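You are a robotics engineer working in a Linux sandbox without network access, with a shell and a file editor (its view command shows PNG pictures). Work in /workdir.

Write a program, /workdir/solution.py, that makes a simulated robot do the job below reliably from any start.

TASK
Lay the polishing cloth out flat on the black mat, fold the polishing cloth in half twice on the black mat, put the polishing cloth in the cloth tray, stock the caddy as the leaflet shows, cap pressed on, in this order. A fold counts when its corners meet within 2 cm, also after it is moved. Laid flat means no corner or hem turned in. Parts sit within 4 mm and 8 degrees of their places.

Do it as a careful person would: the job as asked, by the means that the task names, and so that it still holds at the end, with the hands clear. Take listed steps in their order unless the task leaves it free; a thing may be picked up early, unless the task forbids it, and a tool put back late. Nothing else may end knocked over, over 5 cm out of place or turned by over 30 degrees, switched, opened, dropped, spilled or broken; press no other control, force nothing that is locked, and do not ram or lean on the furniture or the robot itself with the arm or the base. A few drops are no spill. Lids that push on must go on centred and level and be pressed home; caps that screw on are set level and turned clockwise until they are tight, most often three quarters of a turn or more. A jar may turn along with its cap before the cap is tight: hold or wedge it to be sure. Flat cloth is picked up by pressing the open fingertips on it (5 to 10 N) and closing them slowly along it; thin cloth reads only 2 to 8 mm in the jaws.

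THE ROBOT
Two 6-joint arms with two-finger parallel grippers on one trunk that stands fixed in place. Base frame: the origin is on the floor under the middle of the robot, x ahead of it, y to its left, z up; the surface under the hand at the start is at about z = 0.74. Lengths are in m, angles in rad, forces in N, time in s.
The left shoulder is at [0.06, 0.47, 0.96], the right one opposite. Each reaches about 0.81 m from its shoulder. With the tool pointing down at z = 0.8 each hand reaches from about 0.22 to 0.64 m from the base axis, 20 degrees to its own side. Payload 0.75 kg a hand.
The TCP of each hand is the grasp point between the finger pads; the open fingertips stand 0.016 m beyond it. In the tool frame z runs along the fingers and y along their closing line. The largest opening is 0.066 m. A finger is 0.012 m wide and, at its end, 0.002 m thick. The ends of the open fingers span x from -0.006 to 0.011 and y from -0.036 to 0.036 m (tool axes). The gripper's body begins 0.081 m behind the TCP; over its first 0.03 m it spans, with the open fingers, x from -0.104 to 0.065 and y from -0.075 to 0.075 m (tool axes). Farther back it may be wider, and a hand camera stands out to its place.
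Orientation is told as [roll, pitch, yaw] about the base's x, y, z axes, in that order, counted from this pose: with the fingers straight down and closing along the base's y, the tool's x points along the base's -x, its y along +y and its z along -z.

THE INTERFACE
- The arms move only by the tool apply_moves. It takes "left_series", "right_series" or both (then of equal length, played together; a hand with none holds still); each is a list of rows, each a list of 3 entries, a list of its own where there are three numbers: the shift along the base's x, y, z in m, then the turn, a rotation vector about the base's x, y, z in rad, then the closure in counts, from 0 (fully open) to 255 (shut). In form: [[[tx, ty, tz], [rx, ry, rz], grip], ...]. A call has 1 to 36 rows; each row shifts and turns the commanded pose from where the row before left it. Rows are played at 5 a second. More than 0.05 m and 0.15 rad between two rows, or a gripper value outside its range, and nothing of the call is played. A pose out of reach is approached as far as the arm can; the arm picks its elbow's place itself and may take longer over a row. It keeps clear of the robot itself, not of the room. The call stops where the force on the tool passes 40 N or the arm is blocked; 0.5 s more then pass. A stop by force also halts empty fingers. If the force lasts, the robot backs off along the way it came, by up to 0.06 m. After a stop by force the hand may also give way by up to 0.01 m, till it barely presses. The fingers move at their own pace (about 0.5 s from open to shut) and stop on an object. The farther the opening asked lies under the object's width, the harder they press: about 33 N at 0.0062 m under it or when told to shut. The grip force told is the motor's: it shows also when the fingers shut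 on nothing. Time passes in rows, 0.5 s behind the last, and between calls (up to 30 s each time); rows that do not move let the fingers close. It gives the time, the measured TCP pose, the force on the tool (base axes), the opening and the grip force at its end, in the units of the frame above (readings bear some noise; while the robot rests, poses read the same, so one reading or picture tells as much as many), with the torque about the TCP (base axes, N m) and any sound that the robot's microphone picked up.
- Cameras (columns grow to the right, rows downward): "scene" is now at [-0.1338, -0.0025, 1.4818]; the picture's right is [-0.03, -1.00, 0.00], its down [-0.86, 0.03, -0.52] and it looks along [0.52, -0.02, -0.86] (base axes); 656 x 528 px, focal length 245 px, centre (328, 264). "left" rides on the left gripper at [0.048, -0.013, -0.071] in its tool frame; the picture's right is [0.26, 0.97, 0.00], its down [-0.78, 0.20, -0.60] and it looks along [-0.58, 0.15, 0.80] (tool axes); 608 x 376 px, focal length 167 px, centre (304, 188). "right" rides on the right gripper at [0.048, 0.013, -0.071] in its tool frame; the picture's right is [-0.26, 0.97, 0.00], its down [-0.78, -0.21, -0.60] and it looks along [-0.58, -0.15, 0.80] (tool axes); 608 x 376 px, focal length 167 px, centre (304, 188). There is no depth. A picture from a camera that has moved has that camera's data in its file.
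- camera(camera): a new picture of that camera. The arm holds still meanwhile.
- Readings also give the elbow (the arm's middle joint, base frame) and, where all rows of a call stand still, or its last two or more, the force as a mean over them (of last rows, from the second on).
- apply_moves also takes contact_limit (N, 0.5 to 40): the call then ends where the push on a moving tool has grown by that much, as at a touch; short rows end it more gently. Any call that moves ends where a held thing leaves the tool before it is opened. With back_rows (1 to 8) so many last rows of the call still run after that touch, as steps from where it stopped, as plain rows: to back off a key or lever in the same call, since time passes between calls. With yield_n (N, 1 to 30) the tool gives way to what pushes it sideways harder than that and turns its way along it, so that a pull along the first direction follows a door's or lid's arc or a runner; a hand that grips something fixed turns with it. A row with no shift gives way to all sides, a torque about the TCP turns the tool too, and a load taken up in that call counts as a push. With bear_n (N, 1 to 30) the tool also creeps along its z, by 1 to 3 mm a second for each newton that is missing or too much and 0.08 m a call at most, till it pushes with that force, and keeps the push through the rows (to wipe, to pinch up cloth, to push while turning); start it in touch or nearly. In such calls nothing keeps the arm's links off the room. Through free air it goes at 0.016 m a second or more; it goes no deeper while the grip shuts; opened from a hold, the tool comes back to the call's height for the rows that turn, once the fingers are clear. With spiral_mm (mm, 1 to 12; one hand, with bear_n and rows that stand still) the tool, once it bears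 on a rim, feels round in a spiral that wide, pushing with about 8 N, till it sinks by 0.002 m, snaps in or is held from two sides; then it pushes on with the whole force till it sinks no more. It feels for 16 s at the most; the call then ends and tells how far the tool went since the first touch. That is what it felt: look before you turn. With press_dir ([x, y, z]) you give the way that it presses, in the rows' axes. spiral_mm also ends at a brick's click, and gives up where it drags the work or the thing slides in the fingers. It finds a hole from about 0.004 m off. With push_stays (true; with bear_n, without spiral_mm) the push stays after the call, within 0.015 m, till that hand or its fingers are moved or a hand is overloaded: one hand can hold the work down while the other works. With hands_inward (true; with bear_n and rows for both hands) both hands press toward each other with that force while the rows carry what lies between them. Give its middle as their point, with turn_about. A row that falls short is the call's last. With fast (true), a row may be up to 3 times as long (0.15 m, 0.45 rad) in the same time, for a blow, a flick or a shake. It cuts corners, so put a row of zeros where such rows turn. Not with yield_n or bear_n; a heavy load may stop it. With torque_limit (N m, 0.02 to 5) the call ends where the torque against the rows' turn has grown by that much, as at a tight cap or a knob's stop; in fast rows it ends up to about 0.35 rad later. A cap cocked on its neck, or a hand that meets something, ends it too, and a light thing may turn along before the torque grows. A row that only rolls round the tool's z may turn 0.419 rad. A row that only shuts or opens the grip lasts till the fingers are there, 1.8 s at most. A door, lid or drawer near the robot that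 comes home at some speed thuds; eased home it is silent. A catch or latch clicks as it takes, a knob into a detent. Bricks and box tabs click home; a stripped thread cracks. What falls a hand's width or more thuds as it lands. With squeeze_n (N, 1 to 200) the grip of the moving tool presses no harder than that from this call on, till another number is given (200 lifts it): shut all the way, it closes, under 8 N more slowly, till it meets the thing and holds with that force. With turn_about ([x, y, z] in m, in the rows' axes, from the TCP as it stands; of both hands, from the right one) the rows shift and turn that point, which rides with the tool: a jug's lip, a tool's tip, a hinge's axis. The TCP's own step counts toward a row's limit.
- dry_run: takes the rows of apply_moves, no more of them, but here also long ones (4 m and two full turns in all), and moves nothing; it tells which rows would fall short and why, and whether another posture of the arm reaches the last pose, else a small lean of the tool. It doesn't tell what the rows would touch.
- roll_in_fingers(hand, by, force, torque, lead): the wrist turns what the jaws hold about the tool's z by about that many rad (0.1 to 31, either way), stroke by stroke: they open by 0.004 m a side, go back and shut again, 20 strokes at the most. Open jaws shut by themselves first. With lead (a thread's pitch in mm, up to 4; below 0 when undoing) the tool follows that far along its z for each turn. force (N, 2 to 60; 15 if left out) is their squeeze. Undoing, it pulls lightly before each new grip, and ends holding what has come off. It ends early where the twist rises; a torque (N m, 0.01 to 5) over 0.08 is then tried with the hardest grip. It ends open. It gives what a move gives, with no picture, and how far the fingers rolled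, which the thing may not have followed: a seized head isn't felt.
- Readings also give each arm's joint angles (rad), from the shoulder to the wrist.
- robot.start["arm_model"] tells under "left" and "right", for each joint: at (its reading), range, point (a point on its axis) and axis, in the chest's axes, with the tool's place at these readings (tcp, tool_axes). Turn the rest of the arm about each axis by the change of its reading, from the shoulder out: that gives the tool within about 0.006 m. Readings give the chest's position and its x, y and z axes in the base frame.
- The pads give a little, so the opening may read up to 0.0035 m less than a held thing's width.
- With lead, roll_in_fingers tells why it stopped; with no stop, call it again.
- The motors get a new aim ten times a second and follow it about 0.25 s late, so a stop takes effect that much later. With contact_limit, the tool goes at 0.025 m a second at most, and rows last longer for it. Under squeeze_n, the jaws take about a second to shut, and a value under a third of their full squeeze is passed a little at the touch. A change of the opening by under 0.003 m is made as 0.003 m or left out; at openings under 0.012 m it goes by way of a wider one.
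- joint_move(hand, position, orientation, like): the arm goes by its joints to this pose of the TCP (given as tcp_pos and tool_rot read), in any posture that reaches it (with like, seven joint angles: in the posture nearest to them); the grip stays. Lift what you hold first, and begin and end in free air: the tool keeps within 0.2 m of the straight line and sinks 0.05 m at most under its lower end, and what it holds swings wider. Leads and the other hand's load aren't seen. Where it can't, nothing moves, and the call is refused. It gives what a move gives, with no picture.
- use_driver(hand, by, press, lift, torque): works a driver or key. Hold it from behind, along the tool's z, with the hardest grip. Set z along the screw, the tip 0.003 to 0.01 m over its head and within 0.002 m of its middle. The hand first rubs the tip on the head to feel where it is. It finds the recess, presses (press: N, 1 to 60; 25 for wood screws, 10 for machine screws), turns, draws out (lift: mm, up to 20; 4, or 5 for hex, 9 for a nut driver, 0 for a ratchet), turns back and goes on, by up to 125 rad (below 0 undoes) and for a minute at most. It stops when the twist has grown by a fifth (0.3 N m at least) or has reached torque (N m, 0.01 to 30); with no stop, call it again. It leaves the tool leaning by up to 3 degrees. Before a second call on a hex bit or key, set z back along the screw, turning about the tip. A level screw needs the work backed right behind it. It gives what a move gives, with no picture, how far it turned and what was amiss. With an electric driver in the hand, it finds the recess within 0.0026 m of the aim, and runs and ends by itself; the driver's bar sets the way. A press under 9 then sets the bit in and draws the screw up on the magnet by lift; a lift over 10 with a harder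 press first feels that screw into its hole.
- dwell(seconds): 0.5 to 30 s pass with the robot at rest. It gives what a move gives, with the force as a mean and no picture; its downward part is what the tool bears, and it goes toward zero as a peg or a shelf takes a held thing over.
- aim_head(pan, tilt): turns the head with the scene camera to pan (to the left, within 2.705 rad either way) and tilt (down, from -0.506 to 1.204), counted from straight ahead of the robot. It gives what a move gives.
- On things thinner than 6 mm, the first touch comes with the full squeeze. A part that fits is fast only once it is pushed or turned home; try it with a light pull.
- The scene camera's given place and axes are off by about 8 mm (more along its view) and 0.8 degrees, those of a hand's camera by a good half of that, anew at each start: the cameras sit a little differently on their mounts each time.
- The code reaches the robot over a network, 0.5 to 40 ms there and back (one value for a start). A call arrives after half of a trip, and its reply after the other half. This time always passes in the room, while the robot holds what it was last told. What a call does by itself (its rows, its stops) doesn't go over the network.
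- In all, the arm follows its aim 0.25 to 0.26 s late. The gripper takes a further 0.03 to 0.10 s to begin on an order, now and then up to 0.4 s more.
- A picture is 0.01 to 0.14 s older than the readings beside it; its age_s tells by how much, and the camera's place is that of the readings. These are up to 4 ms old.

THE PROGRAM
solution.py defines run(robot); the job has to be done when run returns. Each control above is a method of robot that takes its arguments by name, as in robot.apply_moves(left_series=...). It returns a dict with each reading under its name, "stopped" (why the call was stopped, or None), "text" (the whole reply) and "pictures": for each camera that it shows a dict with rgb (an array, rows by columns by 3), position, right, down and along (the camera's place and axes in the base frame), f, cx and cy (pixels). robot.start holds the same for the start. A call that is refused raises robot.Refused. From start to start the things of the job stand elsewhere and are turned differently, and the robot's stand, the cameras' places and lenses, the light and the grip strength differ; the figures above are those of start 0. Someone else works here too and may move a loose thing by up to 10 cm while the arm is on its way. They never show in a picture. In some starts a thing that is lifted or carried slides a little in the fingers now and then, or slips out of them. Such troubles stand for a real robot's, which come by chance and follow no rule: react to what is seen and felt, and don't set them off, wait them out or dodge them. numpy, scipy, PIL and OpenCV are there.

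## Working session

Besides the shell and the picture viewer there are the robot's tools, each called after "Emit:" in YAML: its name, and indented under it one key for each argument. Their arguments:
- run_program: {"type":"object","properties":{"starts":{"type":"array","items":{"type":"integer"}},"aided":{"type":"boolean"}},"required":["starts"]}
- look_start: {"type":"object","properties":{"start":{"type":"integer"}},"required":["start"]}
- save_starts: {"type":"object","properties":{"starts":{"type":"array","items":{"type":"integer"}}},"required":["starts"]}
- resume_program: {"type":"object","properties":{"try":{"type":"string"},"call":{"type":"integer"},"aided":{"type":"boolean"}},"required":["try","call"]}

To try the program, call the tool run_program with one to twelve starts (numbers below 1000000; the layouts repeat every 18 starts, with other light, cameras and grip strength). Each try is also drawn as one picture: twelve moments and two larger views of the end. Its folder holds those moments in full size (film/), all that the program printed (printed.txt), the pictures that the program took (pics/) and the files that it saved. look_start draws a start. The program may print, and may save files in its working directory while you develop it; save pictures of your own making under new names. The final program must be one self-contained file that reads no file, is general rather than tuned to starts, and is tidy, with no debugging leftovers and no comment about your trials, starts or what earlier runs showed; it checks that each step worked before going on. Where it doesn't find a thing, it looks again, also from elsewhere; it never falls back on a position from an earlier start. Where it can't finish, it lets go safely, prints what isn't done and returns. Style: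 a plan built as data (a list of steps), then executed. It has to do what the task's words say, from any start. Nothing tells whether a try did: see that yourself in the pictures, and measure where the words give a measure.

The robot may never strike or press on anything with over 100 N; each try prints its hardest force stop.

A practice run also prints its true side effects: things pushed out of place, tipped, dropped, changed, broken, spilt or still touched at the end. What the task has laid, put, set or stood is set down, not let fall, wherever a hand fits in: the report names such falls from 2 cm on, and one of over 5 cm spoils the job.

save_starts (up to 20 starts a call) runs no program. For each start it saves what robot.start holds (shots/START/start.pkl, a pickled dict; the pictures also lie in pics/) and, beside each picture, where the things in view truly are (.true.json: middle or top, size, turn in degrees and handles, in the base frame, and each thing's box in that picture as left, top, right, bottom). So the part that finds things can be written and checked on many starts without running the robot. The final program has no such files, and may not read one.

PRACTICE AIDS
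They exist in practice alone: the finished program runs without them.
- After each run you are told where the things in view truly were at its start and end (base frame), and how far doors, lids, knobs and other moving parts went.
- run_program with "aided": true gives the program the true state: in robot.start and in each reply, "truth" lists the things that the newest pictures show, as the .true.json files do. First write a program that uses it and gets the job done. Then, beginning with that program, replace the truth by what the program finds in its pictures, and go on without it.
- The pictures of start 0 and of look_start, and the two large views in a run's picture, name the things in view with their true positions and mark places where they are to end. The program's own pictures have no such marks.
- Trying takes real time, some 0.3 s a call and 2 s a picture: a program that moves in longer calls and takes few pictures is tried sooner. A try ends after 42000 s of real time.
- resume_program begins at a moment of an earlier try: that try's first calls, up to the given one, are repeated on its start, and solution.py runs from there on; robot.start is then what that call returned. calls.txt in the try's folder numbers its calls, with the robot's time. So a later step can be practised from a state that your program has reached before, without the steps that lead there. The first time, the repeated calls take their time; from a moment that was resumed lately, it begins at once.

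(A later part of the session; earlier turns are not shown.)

View /workdir/v/a.png

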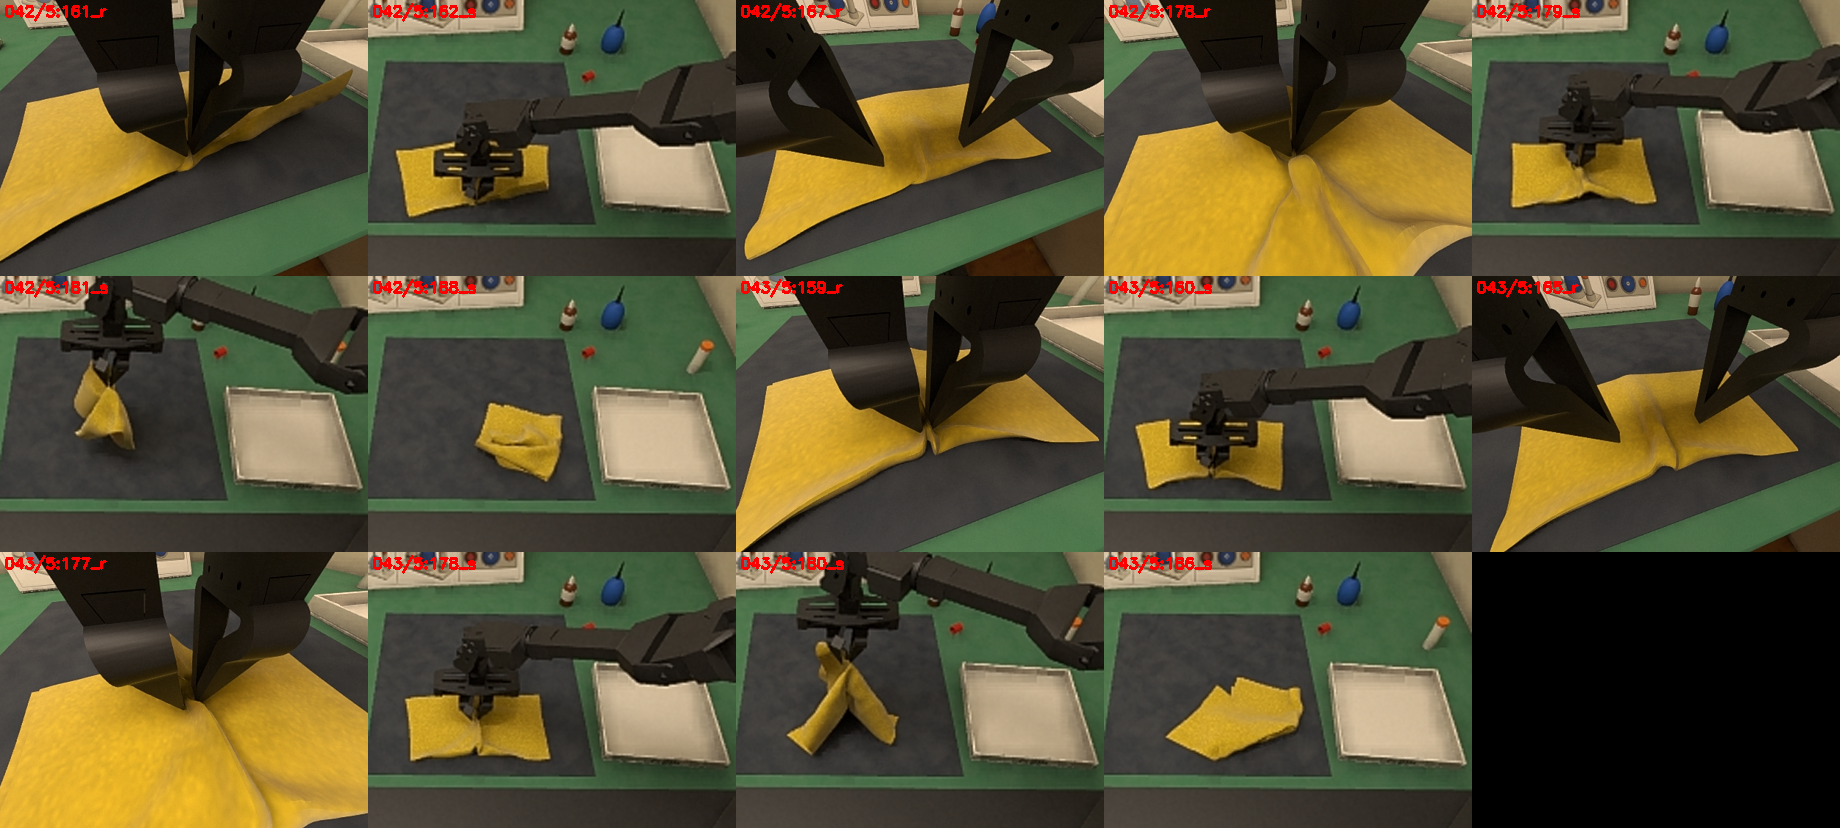

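```bash
cd /workdir; ls; wc -l dev/src/*.py dev/*.py
```

```text
dev
pics
runs
shots
solution.py
start0
v
    80 dev/src/00_base.py
   325 dev/src/10_arm.py
   191 dev/src/20_calib.py
    69 dev/src/25_survey.py
   145 dev/src/30_see.py
   314 dev/src/40_cloth.py
     6 dev/build.py
     8 dev/c1.py
    13 dev/c10.py
    17 dev/c11.py
    27 dev/c12.py
    16 dev/c13.py
    17 dev/c2.py
    14 dev/c3.py
    19 dev/c4.py
    47 dev/c5.py
    30 dev/c6.py
    15 dev/c7.py
    19 dev/c8.py
    21 dev/c9.py
    21 dev/c9b.py
    63 dev/cl.py
    57 dev/dbg.py
    10 dev/hs.py
  1124 dev/lib.py
    15 dev/mix.py
    18 dev/sheet.py
    28 dev/t1.py
    16 dev/t2.py
    17 dev/t3.py
    18 dev/t4.py
    36 dev/x1.py
    18 dev/x10.py
   104 dev/x11.py
    18 dev/x12.py
    13 dev/x13.py
    31 dev/x14.py
    23 dev/x15.py
    44 dev/x16.py
    31 dev/x17.py
    26 dev/x18.py
    32 dev/x19.py
    35 dev/x2.py
    39 dev/x20.py
    37 dev/x21.py
    30 dev/x22.py
    46 dev/x3.py
    82 dev/x4.py
    25 dev/x5.py
    44 dev/x6.py
    53 dev/x7.py
    26 dev/x8.py
    23 dev/x9.py
     6 dev/xh.py
    13 dev/zl.py
    16 dev/zoom.py
  3631 total
```

```bash
cd /workdir; cat dev/src/00_base.py dev/src/10_arm.py
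```

```text
"""Fold the polishing cloth, put it in its tray and stock the cleaning caddy."""
import itertools
from dataclasses import dataclass

import cv2
import numpy as np
from scipy import ndimage
from scipy.optimize import least_squares
from scipy.spatial.transform import Rotation

TABLE = 0.74
MAT_TOP = TABLE + 0.002
MAT_SIDE = 0.42
UP = np.array([0.0, 0.0, 1.0])
HANDS = ("left", "right")


class Failed(Exception):
    """A step that did not work."""


# ---------------------------------------------------------------- geometry

def rot_z(a):
    c, s = np.cos(a), np.sin(a)
    return np.array([[c, -s, 0.0], [s, c, 0.0], [0.0, 0.0, 1.0]])


def rot_y(a):
    c, s = np.cos(a), np.sin(a)
    return np.array([[c, 0.0, s], [0.0, 1.0, 0.0], [-s, 0.0, c]])


def turn(vector):
    return cv2.Rodrigues(np.asarray(vector, float))[0]


def turn_vector(matrix):
    return Rotation.from_matrix(matrix).as_rotvec()


def unit(v):
    v = np.asarray(v, float)
    return v / max(np.linalg.norm(v), 1e-12)


def wrap(a):
    return (a + np.pi) % (2 * np.pi) - np.pi


def bearing(v):
    return np.arctan2(v[1], v[0])


def heading(a):
    return np.array([np.cos(a), np.sin(a), 0.0])


def quarters(yaw):
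    """The four ways of a square turned by `yaw`: back, right, ahead, left."""
    return np.array([heading(yaw + k * np.pi / 2) for k in (2, 3, 0, 1)])


def at_height(p, z):
    return np.array([p[0], p[1], z])


def apart(a, b):
    """Level distance of two places."""
    return float(np.hypot(a[0] - b[0], a[1] - b[1]))


FINGERS_DOWN = np.diag([-1.0, 1.0, -1.0])


def tool_axes(yaw, lean=0.0):
    """Fingers closing level, across the way `yaw`, and leaning that way by `lean`."""
    return rot_z(yaw) @ rot_y(-lean) @ FINGERS_DOWN


# ---------------------------------------------------------------- arms

UPPER_ARM = np.array([0.05955, 0.0, 0.3])
FOREARM = 0.3
HAND_LENGTH = 0.1997
JOINT_LOW = np.array([-3.0, -1.75, 0.36, -3.0, -1.75, -2.98])
JOINT_HIGH = np.array([3.0, 1.19, 3.04, 3.0, 2.12, 2.98])
JOINT_PLAY = np.array([2.0, 8.5, 6.0, 1.0, 2.0, 3.5]) * 1e-3
JOINT_STIFFNESS = np.array([90.0, 205.0, 265.0, 45.0, 105.0, 20.0])
ARM_ERROR_SPREAD = np.r_[[0.008] * 3, [0.006] * 2, 0.015, 0.008, 0.008, [0.04] * 3,
                         [0.006] * 3, [0.006] * 3]
NO_ERROR = np.zeros(len(ARM_ERROR_SPREAD))
OPENING = 0.066
FINGERTIP = np.array([0.0035, 0.0, 0.016])
# The hand as balls in the tool's frame: x, y, z, radius. A finger's y counts from its pad.
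FINGER_BALLS = np.array([[0.003, 0.001, 0.011, 0.005], [0.003, 0.004, -0.002, 0.007],
                         [0.002, 0.008, -0.020, 0.011], [0.0, 0.013, -0.042, 0.018],
                         [0.0, 0.016, -0.066, 0.022]])
HAND_BALLS = np.array([[0.0, 0.048, -0.100, 0.030], [0.0, -0.048, -0.100, 0.030],
                       [0.0, 0.0, -0.105, 0.038], [0.052, 0.0, -0.078, 0.022],
                       [-0.050, 0.0, -0.135, 0.030], [-0.095, 0.012, -0.125, 0.032],
                       [-0.095, -0.012, -0.125, 0.032], [0.0, 0.0, -0.150, 0.040]])


def read_axes(angles):
    return Rotation.from_euler("xyz", angles).as_matrix() @ FINGERS_DOWN


def picture_axes(picture):
    u, _, v = np.linalg.svd(np.stack([picture["right"], picture["down"], picture["along"]], 1))
    return u @ v


class Arm:
    """Kinematics of one arm. `error` holds the shoulder's shift and tilt, the joints'
    offsets and the shift and turn of the camera's mount."""

    def __init__(self, name, start):
        self.name = name
        self.side = 1 if name == "left" else -1
        self.shoulder = np.add(start["chest position"], start["arm_model"][name]["point"][1])
        self.error = NO_ERROR
        self.lead = np.zeros(6)
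        self.push = np.zeros(6)
        self.grip = 0
        self.read(start)
        picture = start["pictures"][name]
        place, axes = self.forward(self.joints, NO_ERROR)
        self.mount = axes.T @ (picture["position"] - place), axes.T @ picture_axes(picture)

    def read(self, reply):
        q, s = reply[self.name + "_joint angles"], -self.side
        self.joints = self.refine(np.array([s * q[0], q[1], q[3], s * q[4], q[5], s * q[6]]),
                                  reply[self.name + "_tcp_pos"],
                                  read_axes(reply[self.name + "_tool_rot"]))
        self.width = reply[self.name + "_width"]
        self.force = np.array(reply[self.name + "_contact_force"])

    def refine(self, joints, place, axes):
        """Coarse joint readings, sharpened by the pose read with them."""
        def miss(q):
            p, r = self.forward(q, NO_ERROR)
            return np.r_[p - place, 0.2 * turn_vector(r @ axes.T)]
        now = miss(joints)
        slope = np.stack([(miss(joints + d) - now) / 1e-5 for d in 1e-5 * np.eye(6)], 1)
        return joints - np.linalg.solve(slope.T @ slope + 1e-3 * np.eye(6), slope.T @ now)

    def chain(self, joints, error=None):
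        """Elbow, wrist and the tool's axes."""
        e = self.error if error is None else error
        q = joints + e[5:11]
        waist = turn([e[3], e[4], 0.0]) @ rot_z(q[0])
        elbow = self.shoulder + e[:3] + waist @ rot_y(q[1]) @ UPPER_ARM
        forearm = waist @ rot_y(q[1] + q[2])
        axes = forearm @ rot_z(q[3]) @ rot_y(q[4]) @ rot_z(q[5])
        return elbow, elbow + FOREARM * forearm[:, 2], axes

    def forward(self, joints, error=None):
        _, wrist, axes = self.chain(joints, error)
        return wrist + HAND_LENGTH * axes[:, 2], axes

    def camera_pose(self, joints, error=None):
        e = self.error if error is None else error
        place, axes = self.forward(joints, e)
        return place + axes @ (self.mount[0] + e[11:14]), axes @ turn(e[14:17]) @ self.mount[1]

    def inverse(self, place, axes, near=None):
        """Joint readings for a true pose, the wrist unrolled or else nearest to `near`."""
        e = self.error
        base = turn([e[3], e[4], 0.0])
        wrist = base.T @ (place - HAND_LENGTH * axes[:, 2] - self.shoulder - e[:3])
        upper, span = np.linalg.norm(UPPER_ARM), np.linalg.norm(wrist)
        cosine = (span ** 2 - upper ** 2 - FOREARM ** 2) / (2 * upper * FOREARM)
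        if abs(cosine) >= 1:
            return None
        bend, crook = np.arccos(cosine), np.arctan2(UPPER_ARM[0], UPPER_ARM[2])
        waist = bearing(wrist)
        lift = (np.arctan2(np.hypot(wrist[0], wrist[1]), wrist[2]) - crook
                - np.arctan2(FOREARM * np.sin(bend), upper + FOREARM * cosine))
        m = (base @ rot_z(waist) @ rot_y(lift + bend + crook)).T @ axes
        roll, pitch = np.arctan2(m[1, 2], m[0, 2]), np.arccos(np.clip(m[2, 2], -1, 1))
        options = []
        for r, p in ((roll, pitch), (wrap(roll + np.pi), -pitch)):
            rest = (rot_z(r) @ rot_y(p)).T @ m
            options.append(np.array([waist, lift, bend + crook, r, p, bearing(rest[:, 0])]) - e[5:11])
        best = min(options, key=lambda q: abs(q[3] - (0.0 if near is None else near[3])))
        return best if (best > JOINT_LOW).all() and (best < JOINT_HIGH).all() else None

    @property
    def pose(self):
        return self.forward(self.joints)

    @property
    def place(self):
        return self.pose[0]

    @property
    def tip(self):
        place, axes = self.pose
        return place + axes @ FINGERTIP

    def give(self, force, offset):
        """How far the soft joints give when the tool's point `offset` pushes with `force`."""
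        poses = [self.forward(self.joints + d) for d in np.r_[np.zeros((1, 6)), 1e-5 * np.eye(6)]]
        points = np.array([place + axes @ offset for place, axes in poses])
        return (points[1:] - points[0]) @ force / 1e-5 / JOINT_STIFFNESS

    def balls(self, joints, width):
        """Middles and radii of balls that fill the fingers, the hand and the forearm."""
        elbow, wrist, axes = self.chain(joints)
        finger = FINGER_BALLS + [0.0, width / 2, 0.0, 0.0]
        hand = np.r_[finger, finger * [1, -1, 1, 1], HAND_BALLS]
        middles = wrist + (hand[:, :3] + [0.0, 0.0, HAND_LENGTH]) @ axes.T
        return np.r_[middles, np.linspace(wrist, elbow, 6)], np.r_[hand[:, 3], [0.05] * 6]

    def outward(self, place):
        return bearing(np.asarray(place)[:2] - self.shoulder[:2])

    def strain(self, pose):
        """Grows as a pose nears full stretch, a straight wrist or a joint's end."""
        q = self.inverse(*pose)
        if q is None or q[2] < 0.42:
            return np.inf
        return (4 * max(0.0, 0.75 - q[2]) + 4 * max(0.0, 0.4 - q[4]) + 0.2 * abs(q[3])
                + max(0.0, abs(q[5]) - 2.2))

    def within_reach(self, point, axes, offset=FINGERTIP):
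        """The pose with the tool's point `offset` at `point`, leaning outward if it has to."""
        hinge = np.cross(heading(self.outward(point)), UP)
        for elbow, lean in itertools.product((0.55, 0.4), np.arange(0.0, 1.0, 0.03)):
            leaning = turn(lean * hinge) @ axes
            joints = self.inverse(point - leaning @ offset, leaning)
            if joints is not None and joints[2] > elbow:
                return point - leaning @ offset, leaning
        raise Failed(f"a place is out of the {self.name} arm's reach")


def gap_between(a, b):
    """The least gap of two sets of balls."""
    return float((np.linalg.norm(a[0][:, None] - b[0], axis=2) - a[1][:, None] - b[1]).min())


def closure(width):
    return int(round(np.clip(255 * (1 - width / OPENING), 0, 255)))


def blend(a, b, share):
    return a[0] + share * (b[0] - a[0]), turn(share * turn_vector(b[1] @ a[1].T)) @ a[1]


def steps_between(a, b, pace):
    """Rows needed from one pose to the next at `pace` metres a row."""
    spin = np.linalg.norm(turn_vector(b[1] @ a[1].T))
    return max(np.linalg.norm(b[0] - a[0]) / pace, spin / min(0.11, 6 * pace))


class Rig:
    """The robot, moved in true poses."""

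    def __init__(self, robot):
        self.robot = robot
        self.arms = {name: Arm(name, robot.start) for name in HANDS}
        self.left, self.right = self.arms["left"], self.arms["right"]
        self.scene_error = np.zeros(6)

    def call(self, control, **arguments):
        try:
            reply = getattr(self.robot, control)(**arguments)
        except self.robot.Refused as refusal:
            raise Failed(f"the robot refused a move ({refusal})") from None
        for arm in self.arms.values():
            arm.read(reply)
            if reply["stopped"]:
                arm.push, arm.lead = np.zeros(6), np.zeros(6)
        return reply

    def rows(self, arm, path):
        """Rows along a joint path, led by the joints' friction."""
        rows, before = [], arm.joints
        aim = arm.forward(before + arm.lead, NO_ERROR)
        for joints in path:
            arm.lead = np.clip(arm.lead + 8 * (joints - before), -JOINT_PLAY, JOINT_PLAY)
            place, axes = arm.forward(joints + arm.lead, NO_ERROR)
            shift, spin = place - aim[0], turn_vector(axes @ aim[1].T)
            share = min(1.0, 0.0495 / (np.linalg.norm(shift) + 1e-9),
                        0.148 / (np.linalg.norm(spin) + 1e-9))
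            rows.append([(share * shift).tolist(), (share * spin).tolist(), arm.grip])
            aim, before = (aim[0] + share * shift, turn(share * spin) @ aim[1]), joints
        return rows

    def play(self, paths, **options):
        """Runs joint paths of equal length; tells why they were stopped, if they were."""
        series = {arm.name + "_series": self.rows(arm, path) for arm, path in paths.items()}
        for first in range(0, len(next(iter(series.values()))), 36):
            part = {name: rows[first:first + 36] for name, rows in series.items()}
            stopped = self.call("apply_moves", **part, **options)["stopped"]
            if stopped:
                return stopped
        return None

    def follow(self, routes, pace=0.025, **options):
        """Straight lines through each arm's poses, the arms keeping in step."""
        poses = {arm: [arm.pose] + list(route) for arm, route in routes.items()}
        paths = {arm: [arm.joints] for arm in routes}
        for leg in range(len(next(iter(routes.values())))):
            count = max(steps_between(p[leg], p[leg + 1], pace) for p in poses.values())
            count = max(1, int(np.ceil(count - 0.05)))
            for (arm, p), k in itertools.product(poses.items(), range(1, count + 1)):
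                joints = arm.inverse(*blend(p[leg], p[leg + 1], k / count), near=paths[arm][-1])
                if joints is None and k == count:
                    raise Failed(f"a place is out of the {arm.name} arm's reach")
                paths[arm].append(paths[arm][-1] if joints is None else joints)
        return self.play({arm: path[1:] for arm, path in paths.items()}, **options)

    def settle(self, goals, within=0.001, tries=4):
        """Corrects what the soft joints have left undone."""
        for _ in range(tries):
            off = {arm: [goal] for arm, goal in goals.items()
                   if steps_between(arm.pose, goal, within) > 1}
            if not off or self.follow(off):
                break

    def swing(self, goals, pace=0.04):
        """Goes by the joints, through free air."""
        ends = {arm: arm.inverse(*goal) for arm, goal in goals.items()}
        if any(end is None for end in ends.values()):
            raise Failed("a place is out of reach")
        plain = {arm: end for arm, end in ends.items() if min(arm.joints[4], end[4]) > 0.12}
        count = 1
        for arm, end in plain.items():
            poses = [arm.forward(q) for q in np.linspace(arm.joints, end, 9)]
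            longest = max(steps_between(a, b, pace) for a, b in zip(poses, poses[1:]))
            count = max(count, int(np.ceil(8 * longest)))
        if plain and self.play({arm: np.linspace(arm.joints, end, count + 1)[1:] for arm, end in plain.items()}):
            raise Failed("a hand was stopped on its way")
        for arm, end in ends.items():
            if arm not in plain or np.abs(arm.joints - end).max() > 0.3:
                self.take_posture(arm, end)

    def take_posture(self, arm, joints):
        place, axes = arm.forward(joints, NO_ERROR)
        q, s, before = joints.tolist(), -arm.side, arm.joints
        self.call("joint_move", hand=arm.name, position=place.tolist(),
                  orientation=Rotation.from_matrix(axes @ FINGERS_DOWN).as_euler("xyz").tolist(),
                  like=[s * q[0], q[1], 0.0, q[2], s * q[3], q[4], s * q[5]])
        arm.lead = JOINT_PLAY * np.sign(joints - before)
        if np.linalg.norm(arm.place - arm.forward(joints)[0]) > 0.04:
            raise Failed(f"the {arm.name} arm did not arrive")

    def stand(self, closures, **options):
        """Rows that only work the fingers."""
        series = {}
        for arm, values in closures.items():
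            series[arm.name + "_series"] = [[[0, 0, 0], [0, 0, 0], int(v)] for v in values]
            arm.grip = int(values[-1])
        return self.call("apply_moves", **series, **options)

    def bear(self, forces, offset=FINGERTIP):
        """Aims the joints so far beyond where they are that the tools push straight, without drift."""
        series = {}
        for arm, force in forces.items():
            push = arm.give(force, offset)
            old, new = (arm.forward(arm.joints + q, NO_ERROR) for q in (arm.push, push))
            count = int(np.ceil(steps_between(old, new, 0.006))) + 1
            row = [((new[0] - old[0]) / count).tolist(), (turn_vector(new[1] @ old[1].T) / count).tolist(), arm.grip]
            series[arm], arm.push = [row] * count, push
        length = max(map(len, series.values())) + 2
        return self.call("apply_moves", **{
            arm.name + "_series": rows + [[[0, 0, 0], [0, 0, 0], arm.grip]] * (length - len(rows))
            for arm, rows in series.items()})["stopped"]

    def press(self, arms, force, offset=FINGERTIP):
        """Comes down from just above a surface till each tool bears on it with about `force`."""
        asked = dict.fromkeys(arms, 0.0)
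        missing = dict.fromkeys(arms, force + 2.0)
        for _ in range(6):
            asked = {arm: asked[arm] + missing[arm] for arm in missing}
            if self.bear({arm: -value * UP for arm, value in asked.items()}, offset):
                raise Failed("a hand struck something")
            missing = {arm: force - arm.force[2] for arm in asked if abs(force - arm.force[2]) > 0.2 * force}
            if not missing:
                break

    def ease(self, arms):
        self.bear({arm: np.zeros(3) for arm in arms})

    def nudge(self, shifts, closures=None, rows=2):
        """Shifts the commanded poses, whatever the hands touch, while the fingers go to `closures`."""
        series = {}
        for arm, shift in shifts.items():
            last = arm.grip if closures is None else closures
            grips, arm.grip = np.linspace(arm.grip, last, rows + 1)[1:], last
            series[arm.name + "_series"] = [[(shift / rows).tolist(), [0, 0, 0], int(g)] for g in grips]
        return self.call("apply_moves", **series)["stopped"]

    def open_to(self, arms, width):
        self.stand({arm: [closure(width)] * 2 for arm in arms})

    def look(self, arm=None):
        """A picture from a hand's camera, or else from the head's."""
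        name = arm.name if arm else "scene"
        picture = self.robot.camera(camera=name)["pictures"][name]
        return View(self, arm, picture)
```

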